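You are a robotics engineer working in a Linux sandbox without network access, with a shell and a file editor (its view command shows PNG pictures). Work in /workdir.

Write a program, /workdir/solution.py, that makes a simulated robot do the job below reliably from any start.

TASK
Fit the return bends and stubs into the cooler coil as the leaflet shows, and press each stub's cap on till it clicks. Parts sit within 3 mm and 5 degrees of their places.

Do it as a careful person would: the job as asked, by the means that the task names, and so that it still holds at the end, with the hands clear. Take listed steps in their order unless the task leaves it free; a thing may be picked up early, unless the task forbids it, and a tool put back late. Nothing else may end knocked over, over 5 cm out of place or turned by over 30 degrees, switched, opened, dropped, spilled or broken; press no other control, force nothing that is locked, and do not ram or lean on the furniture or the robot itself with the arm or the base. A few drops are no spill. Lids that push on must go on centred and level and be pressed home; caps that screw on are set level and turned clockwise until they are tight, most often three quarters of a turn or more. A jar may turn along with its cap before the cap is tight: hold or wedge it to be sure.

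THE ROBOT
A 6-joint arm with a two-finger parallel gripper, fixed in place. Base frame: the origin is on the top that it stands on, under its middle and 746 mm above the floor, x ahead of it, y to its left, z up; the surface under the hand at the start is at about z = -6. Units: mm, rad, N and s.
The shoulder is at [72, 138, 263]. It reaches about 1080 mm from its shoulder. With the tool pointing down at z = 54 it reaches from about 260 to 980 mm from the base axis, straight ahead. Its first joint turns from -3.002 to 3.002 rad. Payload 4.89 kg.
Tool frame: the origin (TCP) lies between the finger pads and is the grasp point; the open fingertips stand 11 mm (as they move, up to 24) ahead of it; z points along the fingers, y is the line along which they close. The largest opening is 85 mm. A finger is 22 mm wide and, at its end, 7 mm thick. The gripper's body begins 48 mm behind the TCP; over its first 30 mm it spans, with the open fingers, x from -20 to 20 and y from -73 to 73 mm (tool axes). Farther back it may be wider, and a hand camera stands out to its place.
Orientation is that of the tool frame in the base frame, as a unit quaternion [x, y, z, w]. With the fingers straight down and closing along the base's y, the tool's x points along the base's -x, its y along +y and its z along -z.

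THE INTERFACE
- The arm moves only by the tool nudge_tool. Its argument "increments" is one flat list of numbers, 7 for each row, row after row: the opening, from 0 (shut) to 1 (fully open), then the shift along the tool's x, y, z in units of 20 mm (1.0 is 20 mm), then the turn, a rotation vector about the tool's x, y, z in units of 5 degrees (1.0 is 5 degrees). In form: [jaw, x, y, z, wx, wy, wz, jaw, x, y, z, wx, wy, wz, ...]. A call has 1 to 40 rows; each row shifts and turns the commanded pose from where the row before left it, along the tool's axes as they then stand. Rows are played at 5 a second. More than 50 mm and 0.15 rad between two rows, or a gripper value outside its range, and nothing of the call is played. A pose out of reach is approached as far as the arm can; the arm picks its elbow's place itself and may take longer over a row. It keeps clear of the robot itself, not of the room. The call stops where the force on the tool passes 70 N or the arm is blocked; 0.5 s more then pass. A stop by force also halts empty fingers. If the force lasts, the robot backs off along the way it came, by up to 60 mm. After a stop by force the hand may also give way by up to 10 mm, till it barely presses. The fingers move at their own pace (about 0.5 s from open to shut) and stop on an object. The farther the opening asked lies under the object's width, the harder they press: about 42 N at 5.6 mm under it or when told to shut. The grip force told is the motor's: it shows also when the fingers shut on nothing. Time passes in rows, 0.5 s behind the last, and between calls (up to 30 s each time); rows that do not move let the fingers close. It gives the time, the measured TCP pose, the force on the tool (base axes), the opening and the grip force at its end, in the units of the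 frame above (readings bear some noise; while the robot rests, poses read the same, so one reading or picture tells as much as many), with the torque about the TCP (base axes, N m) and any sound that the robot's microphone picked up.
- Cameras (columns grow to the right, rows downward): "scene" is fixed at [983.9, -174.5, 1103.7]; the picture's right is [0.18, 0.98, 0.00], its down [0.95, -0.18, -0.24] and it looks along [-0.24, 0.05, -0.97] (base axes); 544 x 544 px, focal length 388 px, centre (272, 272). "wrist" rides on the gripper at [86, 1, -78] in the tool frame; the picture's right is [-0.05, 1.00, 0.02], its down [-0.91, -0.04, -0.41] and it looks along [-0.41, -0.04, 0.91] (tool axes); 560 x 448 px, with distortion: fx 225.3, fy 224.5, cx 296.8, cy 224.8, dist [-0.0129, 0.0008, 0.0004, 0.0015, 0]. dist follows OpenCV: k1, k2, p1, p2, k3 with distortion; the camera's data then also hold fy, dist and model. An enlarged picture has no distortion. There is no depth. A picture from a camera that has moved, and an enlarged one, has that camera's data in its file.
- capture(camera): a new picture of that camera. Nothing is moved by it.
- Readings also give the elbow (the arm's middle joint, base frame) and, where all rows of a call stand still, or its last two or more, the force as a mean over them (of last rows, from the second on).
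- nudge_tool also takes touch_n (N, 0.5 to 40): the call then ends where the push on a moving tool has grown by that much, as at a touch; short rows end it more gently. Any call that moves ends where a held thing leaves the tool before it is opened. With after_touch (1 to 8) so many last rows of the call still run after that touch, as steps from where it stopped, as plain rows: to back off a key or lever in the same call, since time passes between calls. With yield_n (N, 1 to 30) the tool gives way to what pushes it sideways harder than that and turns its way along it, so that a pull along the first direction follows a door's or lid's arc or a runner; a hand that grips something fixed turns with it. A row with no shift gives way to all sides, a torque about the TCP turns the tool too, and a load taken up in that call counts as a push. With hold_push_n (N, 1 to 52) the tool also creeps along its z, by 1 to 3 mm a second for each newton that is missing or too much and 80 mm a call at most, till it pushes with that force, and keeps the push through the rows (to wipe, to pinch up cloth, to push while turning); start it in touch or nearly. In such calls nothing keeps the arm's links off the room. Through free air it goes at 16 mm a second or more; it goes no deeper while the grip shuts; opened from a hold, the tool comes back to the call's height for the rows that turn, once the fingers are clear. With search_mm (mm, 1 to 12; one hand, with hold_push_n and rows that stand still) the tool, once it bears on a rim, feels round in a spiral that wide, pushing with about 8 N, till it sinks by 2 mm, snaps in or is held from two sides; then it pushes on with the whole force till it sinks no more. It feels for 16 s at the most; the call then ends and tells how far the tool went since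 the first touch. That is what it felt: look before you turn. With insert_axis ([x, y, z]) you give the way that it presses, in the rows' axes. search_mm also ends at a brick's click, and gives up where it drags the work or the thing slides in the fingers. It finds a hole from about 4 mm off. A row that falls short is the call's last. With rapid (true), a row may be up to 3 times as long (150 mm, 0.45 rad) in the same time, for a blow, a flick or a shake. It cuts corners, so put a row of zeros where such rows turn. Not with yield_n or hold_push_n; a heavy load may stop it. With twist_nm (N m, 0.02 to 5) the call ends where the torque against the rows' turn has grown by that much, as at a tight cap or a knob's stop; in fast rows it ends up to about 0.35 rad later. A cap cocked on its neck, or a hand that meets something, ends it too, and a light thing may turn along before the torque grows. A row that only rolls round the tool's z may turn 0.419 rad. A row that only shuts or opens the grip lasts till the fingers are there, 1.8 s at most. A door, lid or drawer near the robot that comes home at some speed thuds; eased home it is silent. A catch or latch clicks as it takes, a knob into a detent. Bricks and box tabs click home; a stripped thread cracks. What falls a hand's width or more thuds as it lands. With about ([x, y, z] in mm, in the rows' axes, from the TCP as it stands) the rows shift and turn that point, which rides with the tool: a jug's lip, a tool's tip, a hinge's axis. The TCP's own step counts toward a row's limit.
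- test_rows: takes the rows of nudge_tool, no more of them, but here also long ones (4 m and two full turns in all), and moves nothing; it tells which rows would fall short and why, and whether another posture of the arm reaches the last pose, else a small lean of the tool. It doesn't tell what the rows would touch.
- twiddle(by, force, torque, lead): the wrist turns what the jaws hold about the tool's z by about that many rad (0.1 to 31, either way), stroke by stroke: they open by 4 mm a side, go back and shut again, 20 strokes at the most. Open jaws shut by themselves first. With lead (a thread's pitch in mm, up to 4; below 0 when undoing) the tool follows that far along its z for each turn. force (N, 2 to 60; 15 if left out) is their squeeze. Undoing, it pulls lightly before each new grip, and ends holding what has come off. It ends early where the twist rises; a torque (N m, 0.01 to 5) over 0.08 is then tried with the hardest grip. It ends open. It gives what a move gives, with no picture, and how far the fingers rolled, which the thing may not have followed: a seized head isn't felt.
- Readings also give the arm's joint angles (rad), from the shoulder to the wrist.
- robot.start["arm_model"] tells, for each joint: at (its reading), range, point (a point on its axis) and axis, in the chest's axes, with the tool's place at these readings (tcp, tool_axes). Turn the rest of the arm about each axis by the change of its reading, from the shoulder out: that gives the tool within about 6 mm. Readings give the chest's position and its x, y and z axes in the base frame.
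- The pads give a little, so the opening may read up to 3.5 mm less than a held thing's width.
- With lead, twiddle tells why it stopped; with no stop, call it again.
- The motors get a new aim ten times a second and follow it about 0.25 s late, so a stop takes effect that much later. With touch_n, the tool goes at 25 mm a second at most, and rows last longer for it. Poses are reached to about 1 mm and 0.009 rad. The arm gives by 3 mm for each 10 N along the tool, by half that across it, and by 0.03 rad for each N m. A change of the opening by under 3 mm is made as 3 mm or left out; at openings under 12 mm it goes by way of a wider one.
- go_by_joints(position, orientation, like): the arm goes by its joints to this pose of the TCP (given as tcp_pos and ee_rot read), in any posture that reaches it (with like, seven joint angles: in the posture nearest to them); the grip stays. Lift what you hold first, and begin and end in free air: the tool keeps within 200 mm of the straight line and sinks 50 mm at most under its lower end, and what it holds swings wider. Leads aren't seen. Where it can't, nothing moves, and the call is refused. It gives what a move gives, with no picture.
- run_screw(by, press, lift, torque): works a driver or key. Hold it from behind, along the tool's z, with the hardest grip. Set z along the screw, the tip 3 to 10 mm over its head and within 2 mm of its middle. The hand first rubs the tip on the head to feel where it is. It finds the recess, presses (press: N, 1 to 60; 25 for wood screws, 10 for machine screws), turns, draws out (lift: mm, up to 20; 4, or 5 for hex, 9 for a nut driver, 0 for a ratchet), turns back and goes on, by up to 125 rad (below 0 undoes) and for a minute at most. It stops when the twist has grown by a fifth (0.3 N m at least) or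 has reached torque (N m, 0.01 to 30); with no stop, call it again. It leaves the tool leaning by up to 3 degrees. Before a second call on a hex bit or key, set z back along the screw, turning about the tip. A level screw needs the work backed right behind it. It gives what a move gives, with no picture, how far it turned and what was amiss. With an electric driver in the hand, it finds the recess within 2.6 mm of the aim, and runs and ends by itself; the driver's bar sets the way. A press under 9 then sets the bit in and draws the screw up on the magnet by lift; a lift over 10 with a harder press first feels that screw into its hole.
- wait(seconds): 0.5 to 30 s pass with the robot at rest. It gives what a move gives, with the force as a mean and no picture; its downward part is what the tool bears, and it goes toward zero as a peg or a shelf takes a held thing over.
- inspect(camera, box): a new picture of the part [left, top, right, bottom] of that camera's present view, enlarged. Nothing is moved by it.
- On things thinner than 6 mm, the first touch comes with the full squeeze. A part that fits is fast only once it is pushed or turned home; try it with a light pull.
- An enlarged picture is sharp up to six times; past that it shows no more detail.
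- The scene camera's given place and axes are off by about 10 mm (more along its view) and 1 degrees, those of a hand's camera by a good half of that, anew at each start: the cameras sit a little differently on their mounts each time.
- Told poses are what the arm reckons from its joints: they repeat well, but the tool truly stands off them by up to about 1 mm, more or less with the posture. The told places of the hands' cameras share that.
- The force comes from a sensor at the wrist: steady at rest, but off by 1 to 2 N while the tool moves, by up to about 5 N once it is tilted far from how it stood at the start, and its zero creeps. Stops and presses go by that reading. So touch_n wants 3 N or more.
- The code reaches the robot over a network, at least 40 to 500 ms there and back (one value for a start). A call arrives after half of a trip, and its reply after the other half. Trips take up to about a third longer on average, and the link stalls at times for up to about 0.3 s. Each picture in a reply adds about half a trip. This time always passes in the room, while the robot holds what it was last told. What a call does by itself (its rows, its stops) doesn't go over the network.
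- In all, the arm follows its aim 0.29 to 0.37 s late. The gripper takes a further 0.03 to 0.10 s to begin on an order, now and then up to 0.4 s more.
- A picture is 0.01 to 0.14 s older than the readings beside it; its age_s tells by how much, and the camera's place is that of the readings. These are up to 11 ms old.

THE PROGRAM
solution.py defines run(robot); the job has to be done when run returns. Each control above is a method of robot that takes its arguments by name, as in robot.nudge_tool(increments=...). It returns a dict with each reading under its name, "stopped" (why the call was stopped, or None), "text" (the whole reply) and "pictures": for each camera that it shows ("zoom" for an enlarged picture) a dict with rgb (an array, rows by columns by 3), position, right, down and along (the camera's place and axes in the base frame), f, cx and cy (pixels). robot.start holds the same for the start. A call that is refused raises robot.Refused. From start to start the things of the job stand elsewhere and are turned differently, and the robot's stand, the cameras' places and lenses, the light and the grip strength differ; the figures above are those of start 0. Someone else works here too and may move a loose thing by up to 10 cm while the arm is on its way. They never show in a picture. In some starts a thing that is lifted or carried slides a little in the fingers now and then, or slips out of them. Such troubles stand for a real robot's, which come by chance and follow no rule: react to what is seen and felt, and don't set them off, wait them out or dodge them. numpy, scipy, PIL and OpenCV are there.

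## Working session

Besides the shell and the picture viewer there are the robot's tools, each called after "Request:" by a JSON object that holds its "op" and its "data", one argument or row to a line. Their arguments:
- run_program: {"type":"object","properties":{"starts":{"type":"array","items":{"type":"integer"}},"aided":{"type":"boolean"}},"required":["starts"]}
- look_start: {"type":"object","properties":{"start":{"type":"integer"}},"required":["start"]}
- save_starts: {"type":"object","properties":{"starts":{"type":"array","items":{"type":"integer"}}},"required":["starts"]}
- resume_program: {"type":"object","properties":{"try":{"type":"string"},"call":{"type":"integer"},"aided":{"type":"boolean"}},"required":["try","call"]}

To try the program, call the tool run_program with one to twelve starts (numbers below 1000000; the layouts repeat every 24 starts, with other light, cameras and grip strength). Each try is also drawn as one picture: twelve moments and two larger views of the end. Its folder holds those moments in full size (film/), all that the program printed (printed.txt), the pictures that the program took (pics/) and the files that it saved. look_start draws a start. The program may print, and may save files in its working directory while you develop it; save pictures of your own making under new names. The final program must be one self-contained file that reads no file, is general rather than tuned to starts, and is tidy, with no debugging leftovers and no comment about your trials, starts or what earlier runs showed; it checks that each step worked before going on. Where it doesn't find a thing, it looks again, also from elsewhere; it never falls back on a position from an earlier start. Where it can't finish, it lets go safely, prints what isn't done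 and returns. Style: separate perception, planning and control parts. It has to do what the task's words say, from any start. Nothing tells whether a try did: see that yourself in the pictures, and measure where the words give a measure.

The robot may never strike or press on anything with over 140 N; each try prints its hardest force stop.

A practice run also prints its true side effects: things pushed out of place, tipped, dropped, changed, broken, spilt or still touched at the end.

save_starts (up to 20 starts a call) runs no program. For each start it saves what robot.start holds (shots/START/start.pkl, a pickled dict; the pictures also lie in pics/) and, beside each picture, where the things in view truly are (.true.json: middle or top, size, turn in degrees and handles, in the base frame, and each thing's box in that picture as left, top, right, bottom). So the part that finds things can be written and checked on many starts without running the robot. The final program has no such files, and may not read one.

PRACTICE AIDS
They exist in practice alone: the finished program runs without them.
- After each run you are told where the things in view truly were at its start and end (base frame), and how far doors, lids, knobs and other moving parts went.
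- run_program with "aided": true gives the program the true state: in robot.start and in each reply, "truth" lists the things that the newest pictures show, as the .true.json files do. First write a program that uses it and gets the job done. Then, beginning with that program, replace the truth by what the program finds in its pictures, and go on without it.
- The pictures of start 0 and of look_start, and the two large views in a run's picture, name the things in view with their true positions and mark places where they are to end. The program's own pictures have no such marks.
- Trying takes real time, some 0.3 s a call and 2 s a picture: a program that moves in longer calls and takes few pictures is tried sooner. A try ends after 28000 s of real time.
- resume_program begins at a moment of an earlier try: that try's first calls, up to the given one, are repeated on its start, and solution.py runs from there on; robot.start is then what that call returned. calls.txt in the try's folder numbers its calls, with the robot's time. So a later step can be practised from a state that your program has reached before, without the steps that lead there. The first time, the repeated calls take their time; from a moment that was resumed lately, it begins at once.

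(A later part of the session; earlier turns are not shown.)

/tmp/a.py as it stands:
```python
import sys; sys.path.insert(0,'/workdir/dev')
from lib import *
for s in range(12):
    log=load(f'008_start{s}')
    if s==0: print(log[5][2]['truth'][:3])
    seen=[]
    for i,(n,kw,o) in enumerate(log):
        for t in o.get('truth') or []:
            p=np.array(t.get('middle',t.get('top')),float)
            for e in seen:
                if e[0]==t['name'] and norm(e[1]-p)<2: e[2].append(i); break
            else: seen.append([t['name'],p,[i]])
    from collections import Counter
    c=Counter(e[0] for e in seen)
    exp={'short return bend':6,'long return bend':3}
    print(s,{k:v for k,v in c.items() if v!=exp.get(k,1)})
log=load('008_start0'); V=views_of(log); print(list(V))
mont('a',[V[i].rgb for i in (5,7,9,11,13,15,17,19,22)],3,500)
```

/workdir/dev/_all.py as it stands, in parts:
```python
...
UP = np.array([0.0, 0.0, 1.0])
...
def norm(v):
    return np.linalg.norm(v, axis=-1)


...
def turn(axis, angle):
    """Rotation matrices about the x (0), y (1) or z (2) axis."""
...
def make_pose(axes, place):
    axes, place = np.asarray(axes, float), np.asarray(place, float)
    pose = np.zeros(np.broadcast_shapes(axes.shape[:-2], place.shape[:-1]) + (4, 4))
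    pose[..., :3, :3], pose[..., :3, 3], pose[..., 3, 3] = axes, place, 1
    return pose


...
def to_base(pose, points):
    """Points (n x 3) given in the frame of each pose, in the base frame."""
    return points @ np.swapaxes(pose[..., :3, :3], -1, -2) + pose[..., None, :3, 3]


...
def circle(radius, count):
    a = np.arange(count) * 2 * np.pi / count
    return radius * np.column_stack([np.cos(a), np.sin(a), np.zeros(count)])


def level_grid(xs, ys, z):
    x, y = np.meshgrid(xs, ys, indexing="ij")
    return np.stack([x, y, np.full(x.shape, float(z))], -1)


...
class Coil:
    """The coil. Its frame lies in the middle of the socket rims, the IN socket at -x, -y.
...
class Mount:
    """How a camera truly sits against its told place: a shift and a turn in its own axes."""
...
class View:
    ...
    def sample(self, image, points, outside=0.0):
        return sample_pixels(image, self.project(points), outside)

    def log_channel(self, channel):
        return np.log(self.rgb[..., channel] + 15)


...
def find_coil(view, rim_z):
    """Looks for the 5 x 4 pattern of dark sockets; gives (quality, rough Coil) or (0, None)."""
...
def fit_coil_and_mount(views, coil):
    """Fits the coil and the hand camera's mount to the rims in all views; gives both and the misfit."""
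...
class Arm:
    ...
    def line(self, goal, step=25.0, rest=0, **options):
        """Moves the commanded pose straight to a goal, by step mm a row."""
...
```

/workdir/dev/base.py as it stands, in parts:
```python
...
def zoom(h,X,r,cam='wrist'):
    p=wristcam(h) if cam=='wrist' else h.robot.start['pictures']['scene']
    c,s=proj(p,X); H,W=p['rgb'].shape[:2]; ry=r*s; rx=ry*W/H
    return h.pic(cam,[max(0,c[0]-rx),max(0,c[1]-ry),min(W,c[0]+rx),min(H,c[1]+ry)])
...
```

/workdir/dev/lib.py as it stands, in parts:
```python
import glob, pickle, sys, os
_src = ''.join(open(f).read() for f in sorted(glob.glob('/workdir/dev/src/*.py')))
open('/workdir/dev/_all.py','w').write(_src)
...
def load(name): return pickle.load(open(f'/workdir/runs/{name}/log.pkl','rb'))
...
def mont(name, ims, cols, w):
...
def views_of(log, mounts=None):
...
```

View /workdir/v/a.png

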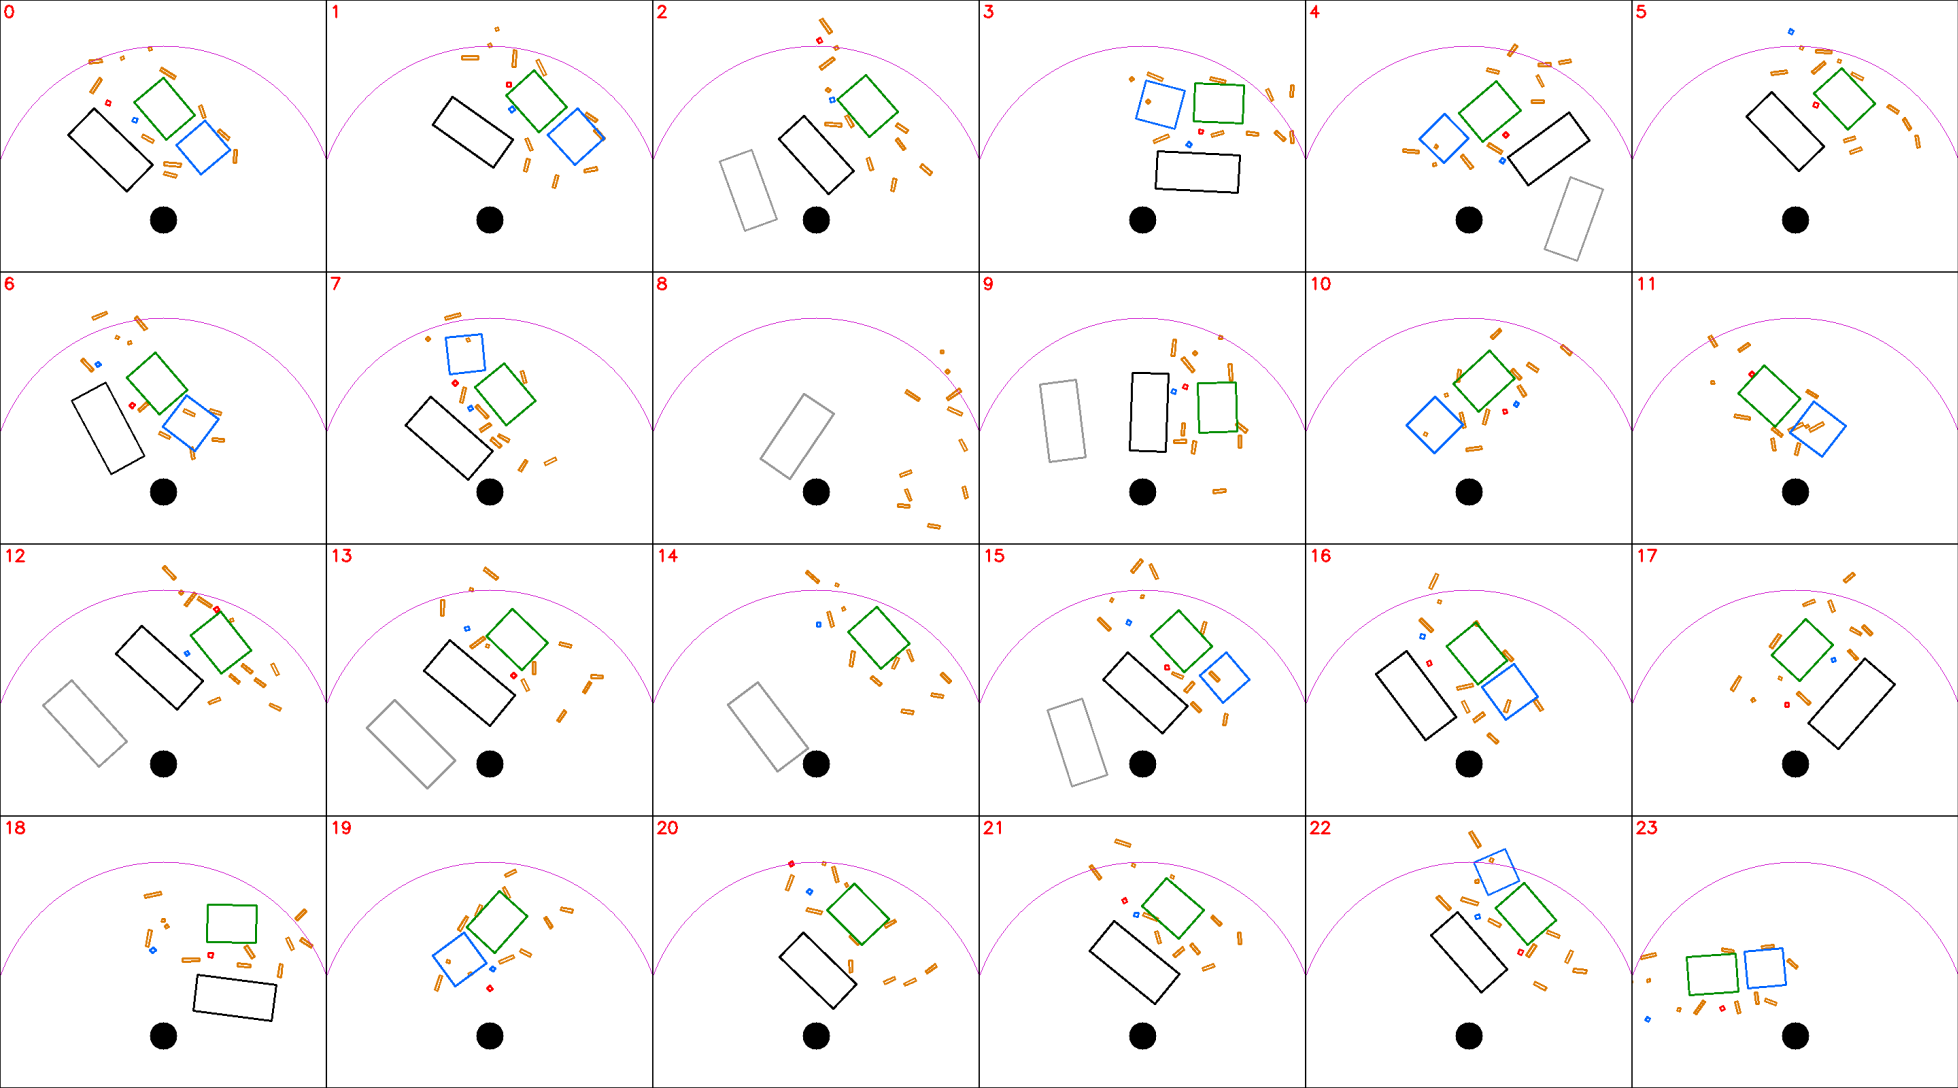

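```bash
cd /workdir && cp v/a.png v/layouts.png && sed -i "s/t.get('middle',t.get('top'))/t.get('centre',t.get('top'))/" /tmp/a.py && python3 /tmp/a.py | tail -13
```

```text
0 {'bend rack': 2}
1 {'bend rack': 2}
2 {'bend rack': 2}
3 {'bend rack': 2}
4 {'bend rack': 2}
5 {'bend rack': 2}
6 {'bend rack': 2}
7 {'long return bend': 4, 'short return bend': 9, 'coil leaflet': 2}
8 {'die set leaflet': 2}
9 {'bend rack': 2}
10 {'bend rack': 2}
11 {'bend rack': 2}
[3, 5, 7, 9, 11, 13, 15, 17, 19, 22, 25, 28, 31, 34, 37, 39]
```

View /workdir/v/a.png

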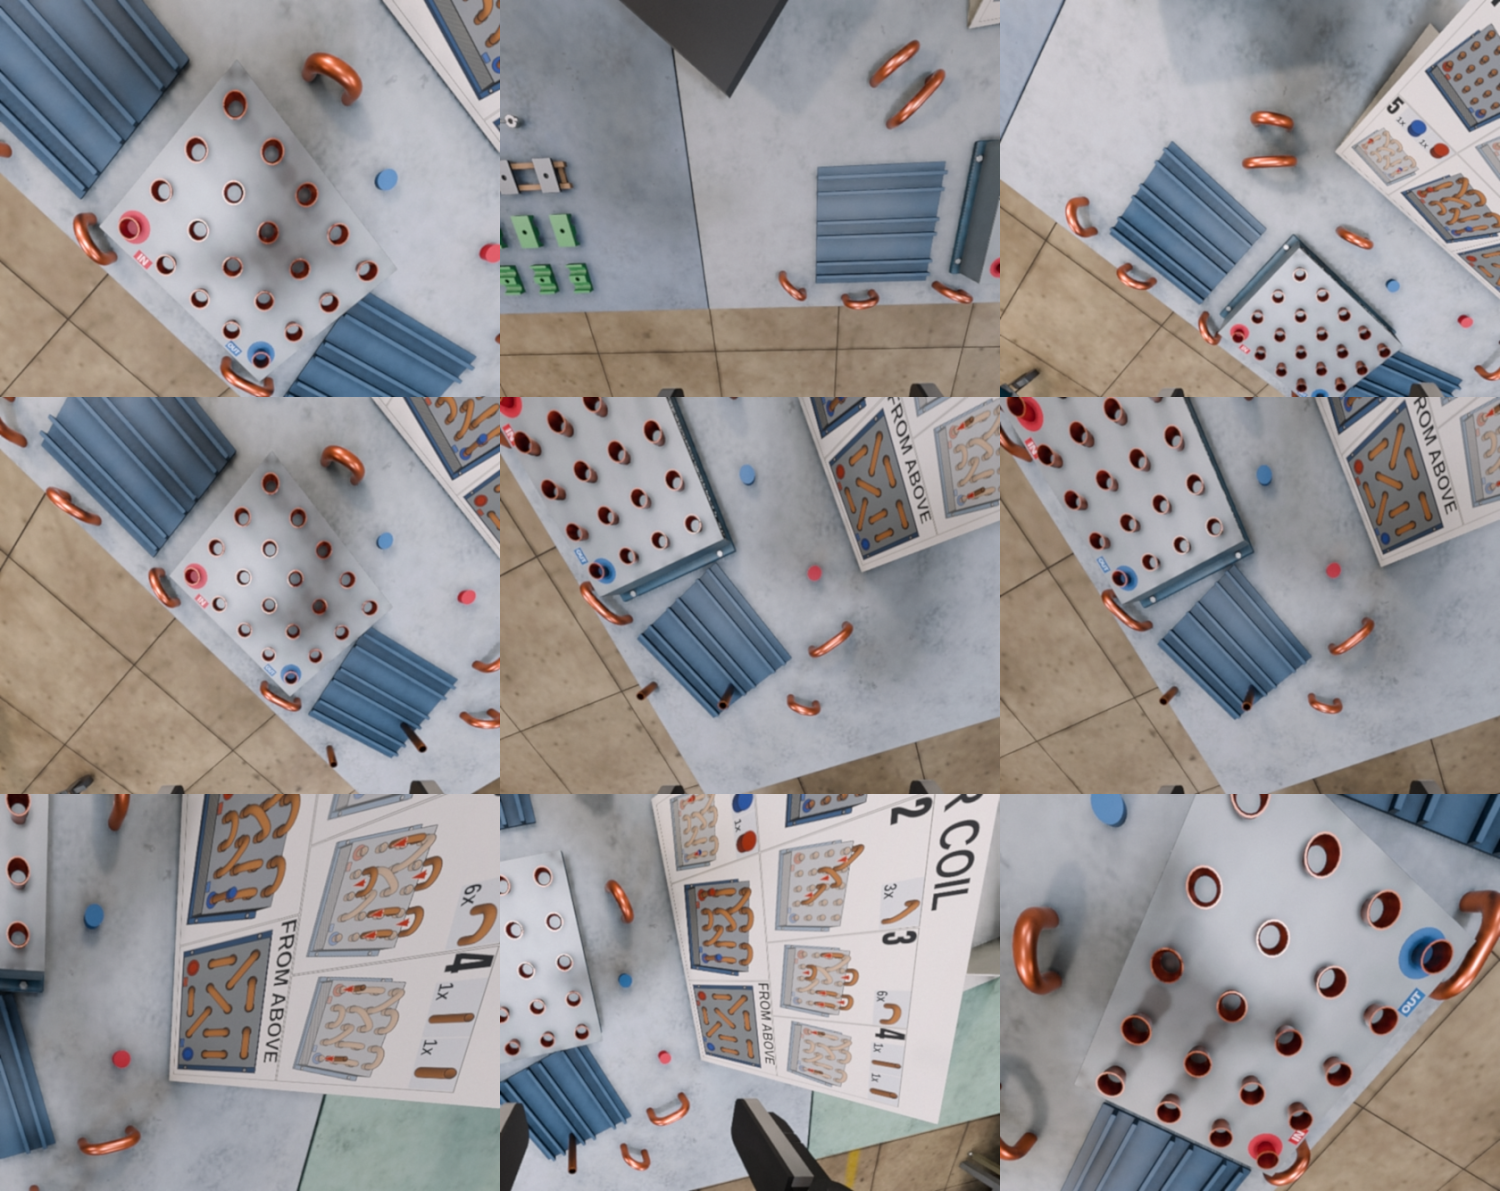

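```bash
cd /workdir && cat > /tmp/a.py <<'E'
import sys; sys.path.insert(0,'/workdir/dev')
from lib import *
cal={}; ims=[]
for s in range(12):
    log=load(f'008_start{s}'); V=views_of(log); ids=list(V)
    if len(ids)<15: continue
    q,coil=find_coil(V[ids[-15]],88.)
    coil,err,mis=fit_coil_and_mount([V[ids[-15]]]+[V[i] for i in ids[-7:-1]],coil)
    things=[]
    for n,kw,o in log:
        for t in o.get('truth') or []:
            if not any(e['name']==t['name'] and norm(np.subtract(e['centre'],t['centre']))<3 for e in things): things.append(t)
    cal[s]=dict(coil=coil.values,err=err,things=things,ids=ids)
    L=[t for t in things if t['name']=='coil leaflet']
    print(s,coil.values,round(mis,2),len(things),L[0] if L else None)
    ims+= [V[ids[-9]].rgb,V[ids[-1]].rgb]
pickle.dump(cal,open('dev/cal.pkl','wb'))
mont('a',ims,5,380)
E
python3 /tmp/a.py
```

```text
0 [648.08 -12.12  91.52   0.7   50.95] 0.29 16 {'name': 'coil leaflet', 'centre': [431.0, 279.0, 130.0], 'size': [431.0, 197.0, 272.0], 'yaw': 46.0, 'tilt': 0, 'foot_top_z': [-6.0, 266.0]}
1 [ 698.55 -251.53   96.45    0.74   50.7 ] 0.25 16 {'name': 'coil leaflet', 'centre': [523.0, 88.0, 125.0], 'size': [394.0, 181.0, 249.0], 'yaw': 55.0, 'tilt': 0, 'foot_top_z': [0.0, 249.0]}
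2 [ 686.11 -280.5    86.57    0.71   49.73] 0.19 17 {'name': 'coil leaflet', 'centre': [403.0, -1.0, 116.0], 'size': [393.0, 180.0, 248.0], 'yaw': 42.0, 'tilt': 0, 'foot_top_z': [-8.0, 240.0]}
3 [ 671.15 -393.45   84.9     1.53   47.87] 0.39 16 {'name': 'coil leaflet', 'centre': [313.0, -293.0, 131.0], 'size': [436.0, 200.0, 275.0], 'yaw': 87.0, 'tilt': 0, 'foot_top_z': [-7.0, 269.0]}
4 [ 645.36 -103.76   88.77    2.26   47.76] 0.29 17 {'name': 'coil leaflet', 'centre': [436.0, -423.0, 125.0], 'size': [404.0, 185.0, 255.0], 'yaw': 126.0, 'tilt': 0, 'foot_top_z': [-2.0, 253.0]}
5 [ 703.72 -267.68   84.54    0.75   47.47] 0.15 16 {'name': 'coil leaflet', 'centre': [528.0, 52.0, 121.0], 'size': [401.0, 184.0, 253.0], 'yaw': 44.0, 'tilt': 0, 'foot_top_z': [-6.0, 248.0]}
6 [630.01  28.06  80.8    0.72  46.48] 0.17 16 {'name': 'coil leaflet', 'centre': [396.0, 292.0, 132.0], 'size': [441.0, 202.0, 279.0], 'yaw': 28.0, 'tilt': 0, 'foot_top_z': [-8.0, 271.0]}
9 [ 510.71 -386.61   93.57    0.02   49.55] 0.37 17 {'name': 'coil leaflet', 'centre': [481.0, -36.0, 130.0], 'size': [414.0, 190.0, 261.0], 'yaw': -2.0, 'tilt': 0, 'foot_top_z': [0.0, 261.0]}
10 [623.79 -83.21  81.72   2.33  46.6 ] 0.25 16 {'name': 'coil leaflet', 'centre': [365.0, -349.0, 126.0], 'size': [423.0, 194.0, 267.0], 'yaw': 134.0, 'tilt': 0, 'foot_top_z': [-8.0, 259.0]}
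11 [573.45 109.25  88.95   0.85  47.85] 0.17 16 {'name': 'coil leaflet', 'centre': [283.0, 322.0, 123.0], 'size': [395.0, 181.0, 250.0], 'yaw': 42.0, 'tilt': 0, 'foot_top_z': [-2.0, 248.0]}
```

View /workdir/v/a.png

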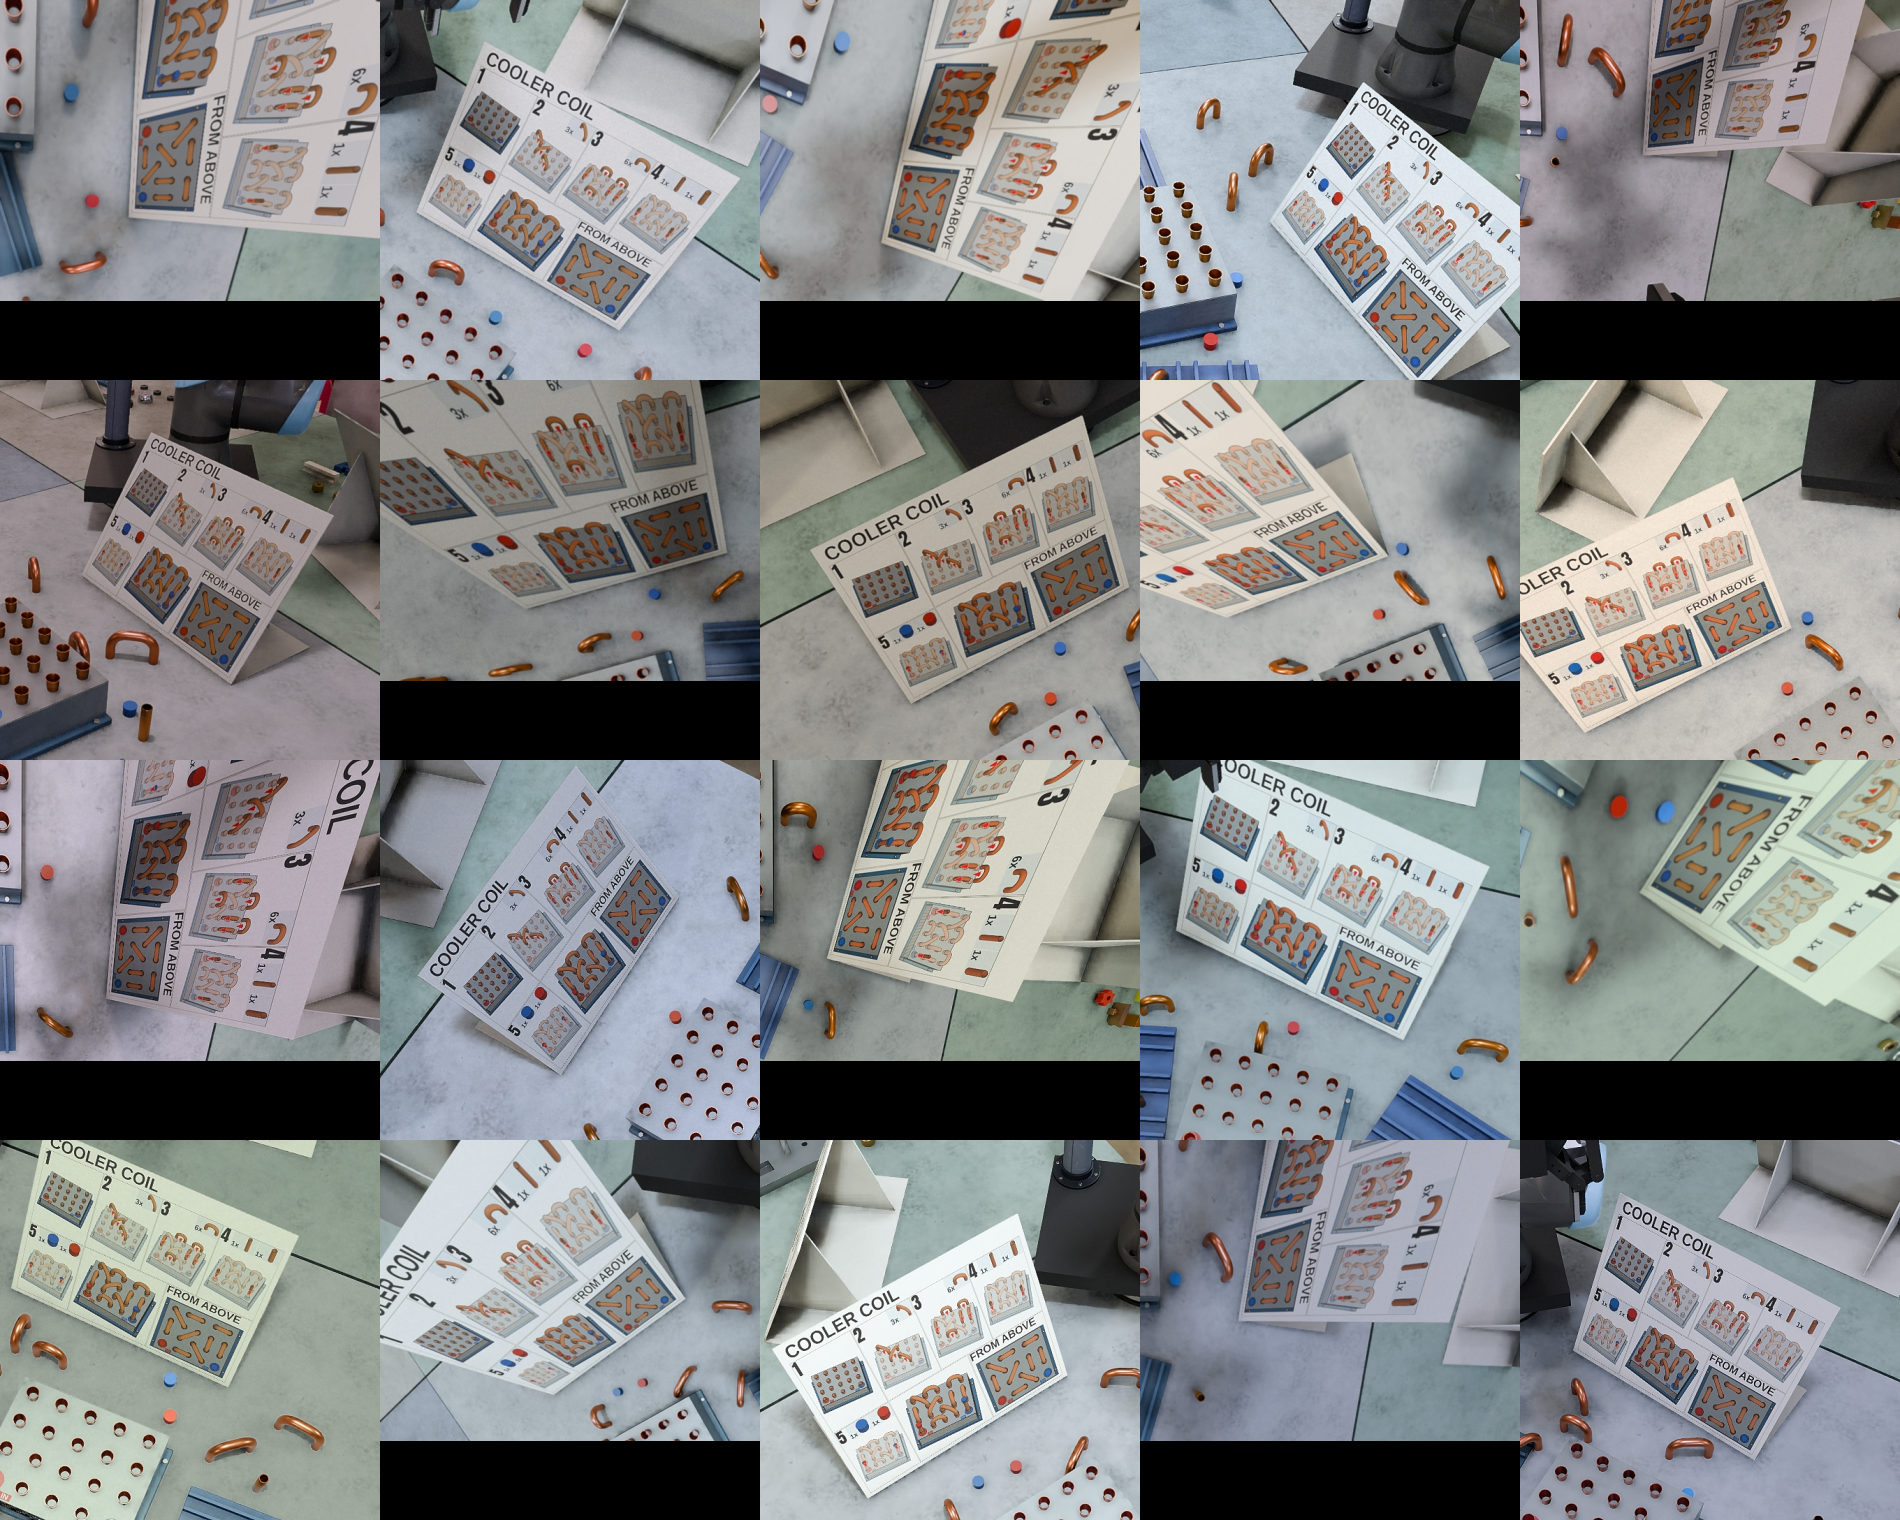

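```bash
cd /workdir && cat > /tmp/a.py <<'E'
import sys; sys.path.insert(0,'/workdir/dev')
from lib import *
from scipy.optimize import minimize
cal=pickle.load(open('dev/cal.pkl','rb'))
ims=[]
for s in (0,3,10,6):
    c=cal[s]; log=load(f'008_start{s}'); V=views_of(log,{'wrist':Mount(c['err']),'scene':Mount()}); ids=c['ids']
    L=[t for t in c['things'] if t['name']=='coil leaflet'][0]; W=L['size'][0]
    F=make_pose(turn(2,np.radians(L['yaw'])),[*L['centre'][:2],L['foot_top_z'][0]])
    def plane(p,us,vs):
        B=F@make_pose(turn(2,p[2])@turn(0,np.pi/2-p[0]),[0,p[1]*W,0])
        g=level_grid(us,vs,0)*W
        return to_base(B,g.reshape(-1,3)).reshape(g.shape).transpose(1,0,2)[::-1]
    vs=[V[i] for i in ids[-14:-7]]
    def cost(p):
        P=plane(p,np.linspace(-.48,.48,200),np.linspace(.03,.7,140))
        I=[v.sample(cv2.GaussianBlur(v.log_channel(1),(0,0),1.5),P,np.nan) for v in vs]
        t=0;n=0
        for a,b in itertools.combinations(I,2):
            m=np.isfinite(a+b)
            if m.sum()>1500: t+=np.corrcoef(a[m],b[m])[0,1]*m.sum(); n+=m.sum()
        return -t/n
    r=minimize(cost,[0.6,-0.229,0.],method='Nelder-Mead',options=dict(initial_simplex=[[.6,-.229,0],[.57,-.229,0],[.6,-.22,0],[.6,-.229,.01]],maxfev=120)); print(s,np.degrees(r.x[0]),r.x[1],np.degrees(r.x[2]),r.fun)
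    P=plane(r.x,np.arange(-.55,.55,.00125),np.arange(-.05,.85,.00125)); v=V[ids[-8]]
    ims.append(np.dstack([v.sample(v.rgb[...,k],P) for k in range(3)]))
mont('a',ims,2,880)
E
python3 /tmp/a.py
```

```text
0 30.02457078600676 -0.23583871481767613 -0.14766557740354233 -0.9716912884034787
3 30.069168219079323 -0.23745068932322655 0.3330424452877631 -0.9407409588053411
10 29.988306861043355 -0.23639149883503002 0.08829766432660965 -0.9617997874073573
6 30.117200412397978 -0.23877315984123193 0.5163003716519454 -0.9708193106034
```

View /workdir/v/a.png

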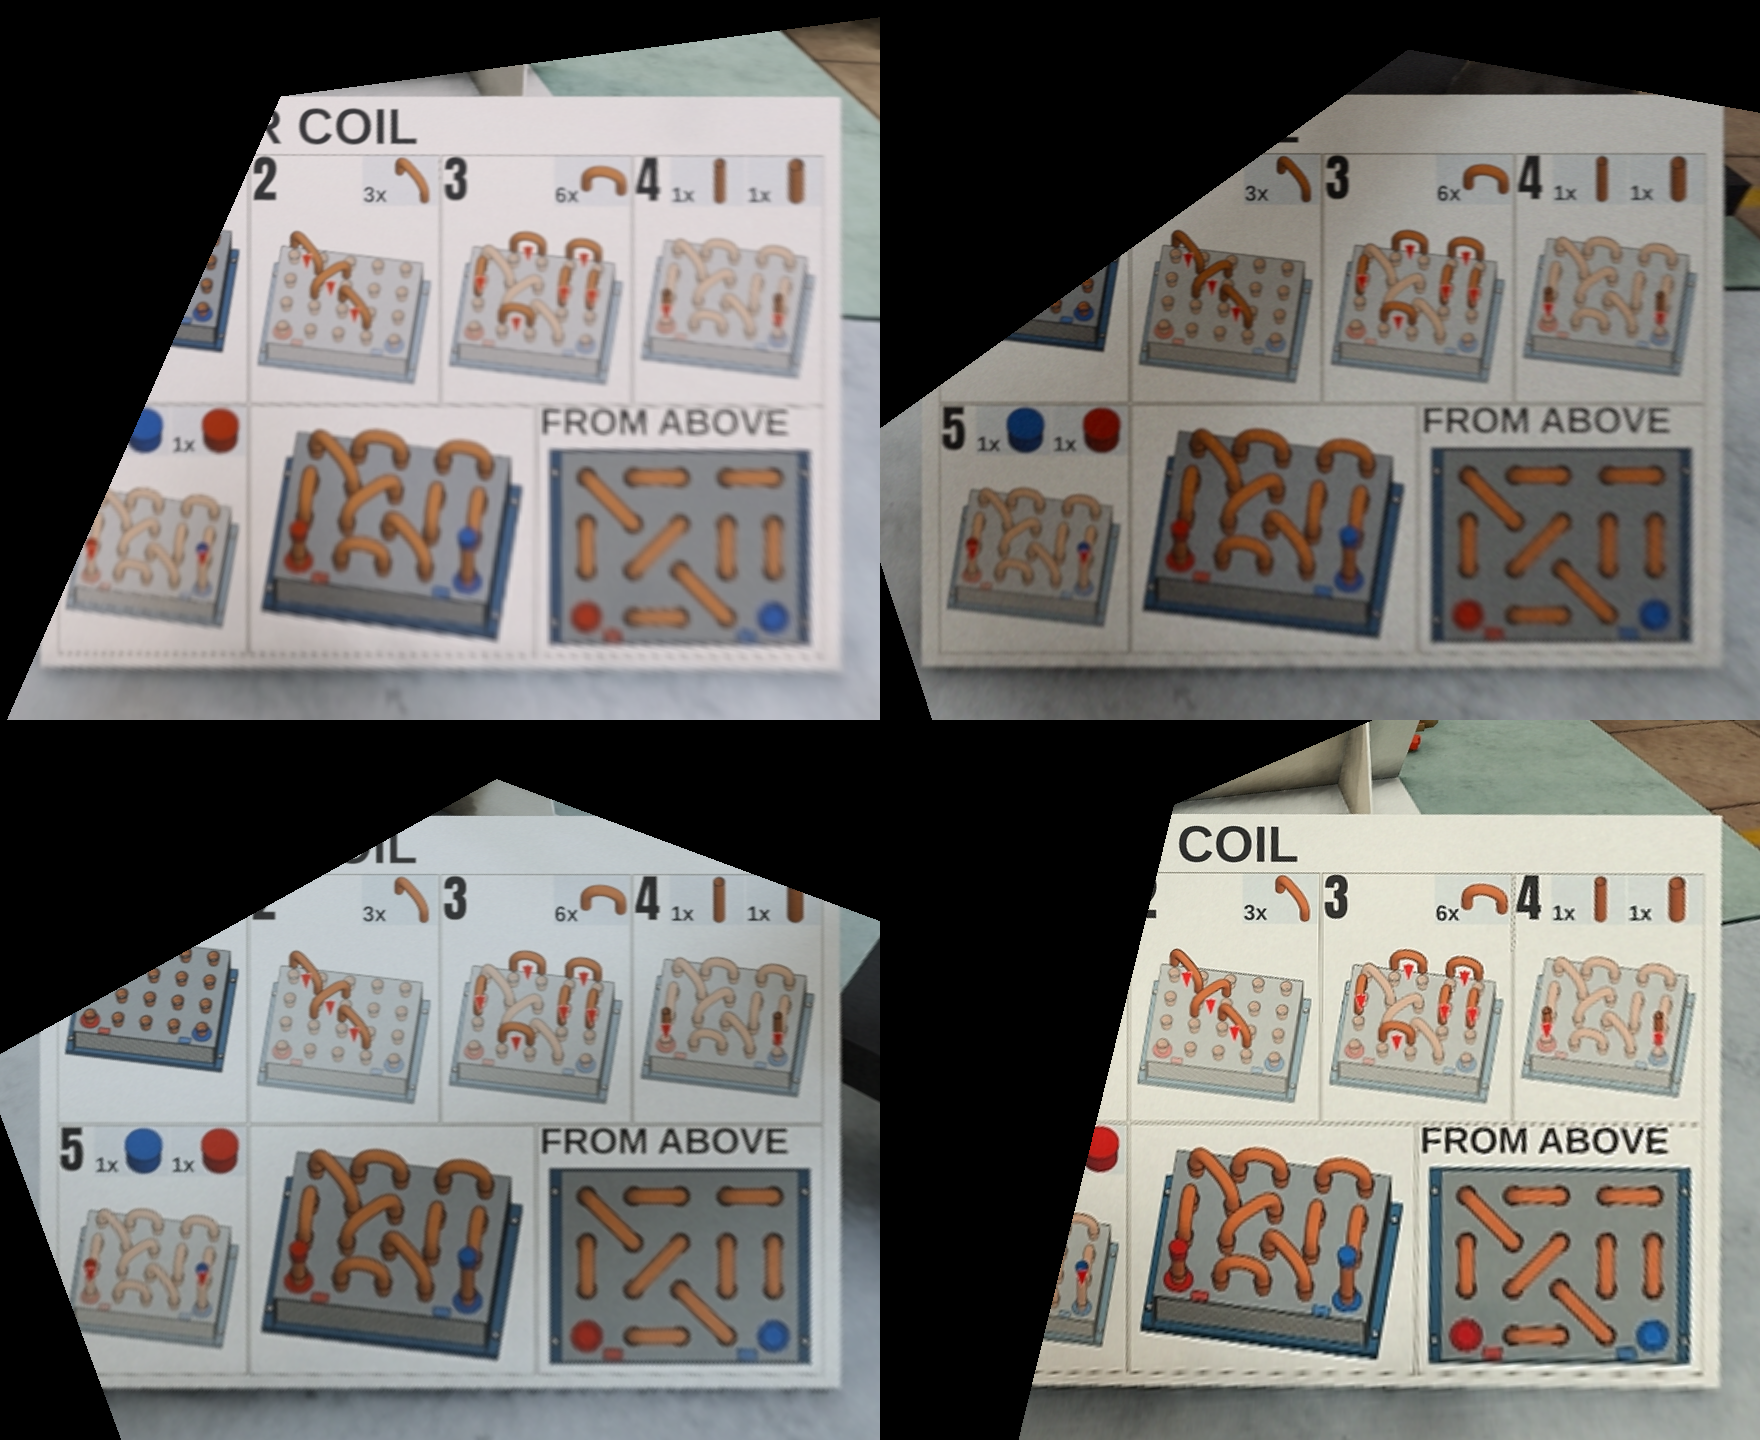

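```bash
cd /workdir && cat > /tmp/a.py <<'E'
import sys; sys.path.insert(0,'/workdir/dev')
from lib import *
cal=pickle.load(open('dev/cal.pkl','rb'))
ims=[]
for s in cal:
    c=cal[s]; log=load(f'008_start{s}'); V=views_of(log,{'wrist':Mount(c['err']),'scene':Mount()}); ids=c['ids']; coil=Coil(*c['coil'])
    v=V[ids[-15]]
    def ab(v):
        l=np.log(cv2.GaussianBlur(v.rgb,(0,0),0.8)+10); return l[...,0]-l[...,1], l[...,1]-l[...,2]
    P=to_base(coil.pose,(Coil.GRID[[0,1,2,3,5,6,7,8,10,11,12,13]]+[.5,.5,-.4])*coil.values[4])
    wb=[np.median(v.sample(m,P)) for m in ab(v)]
    im=np.full((400,400,3),255,np.uint8)
    def pl(a,b,col):
        for x,y in zip(a,b):
            if np.isfinite(x): cv2.circle(im,(int(150+x*180),int(220-y*180)),1,col,-1)
    for g in (-.5,0,.5,1): cv2.line(im,(int(150+g*180),0),(int(150+g*180),400),(200,200,200)); cv2.line(im,(0,int(220-g*180)),(400,int(220-g*180)),(200,200,200))
    for i in ids[-15:-1]:
        v=V[i]; A,B=ab(v); A=A-wb[0]; B=B-wb[1]
        def S(P,col): pl(v.sample(A,P,np.nan),v.sample(B,P,np.nan),col)
        S(to_base(coil.pose,level_grid(np.arange(-400,400,40),[-260,-300],-95).reshape(-1,3)),(0,160,0))
        for t in c['things']:
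            p=np.array([*t['centre'][:2],t['foot_top_z'][1]]); d=turn(2,np.radians(t.get('yaw') or 0))[:,0]
            if 'return' in t['name']: S(p-8*UP+np.linspace(-14,14,6)[:,None]*d+np.random.uniform(-4,4,(6,3)),(255,140,0))
            elif 'copper' in t['name']: S(p-UP*np.linspace(3,40,6)[:,None],(0,0,0))
            elif 'red' in t['name']: S(p+circle(4,4),(255,0,0))
            elif 'blue' in t['name']: S(p+circle(4,4),(0,0,255))
            elif 'rack' in t['name']: S(p+circle(40,8),(0,200,255))
    cv2.putText(im,f'{s} {wb[0]:.2f} {wb[1]:.2f}',(5,20),0,.6,(0,0,0)); ims.append(im)
mont('a',ims,5,380)
E
python3 /tmp/a.py
```

```text
(no output)
```

View /workdir/v/a.png

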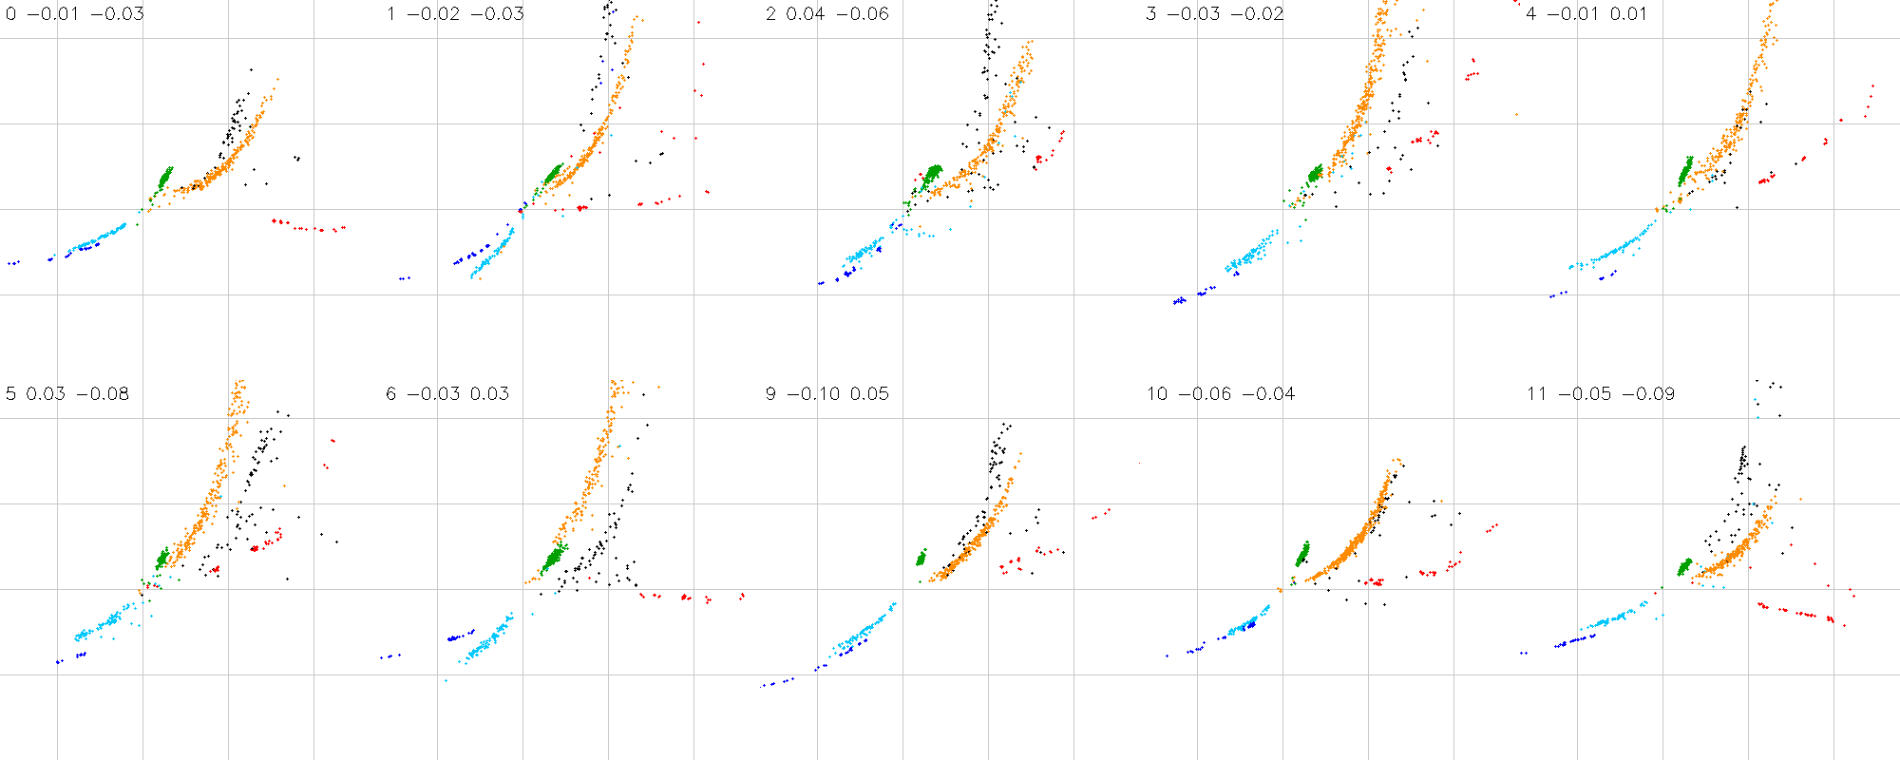

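```bash
cd /workdir && cat > /tmp/a.py <<'E'
import sys; sys.path.insert(0,'/workdir/dev')
from lib import *
ims=[]
for r in ('007_start13',):
    S=pickle.load(open(f'runs/{r}/shots.pkl','rb'))
    print(type(S),len(S)); e=S[0] if isinstance(S,list) else list(S.items())[0]
    print([type(x) for x in e] if not isinstance(e,dict) else e.keys())
import glob
fs=sorted(glob.glob('runs/007_start13/pics/*zoom.png')); print(len(fs))
ims=[cv2.imread(f)[...,::-1] for f in fs][:8]
cal=pickle.load(open('dev/cal.pkl','rb'))
for s,i in ((2,-1),(9,-1)):
    V=views_of(load(f'008_start{s}')); v=V[cal[s]['ids'][i]]; ims.append(v.rgb[320:440,90:240] if s==2 else v.rgb[360:504,290:470])
mont('a',ims,4,450)
E
python3 /tmp/a.py
```

```text
<class 'list'> 17
dict_keys(['pic', 'p', 'R', 'cam', 'truth', 'q'])
14
```

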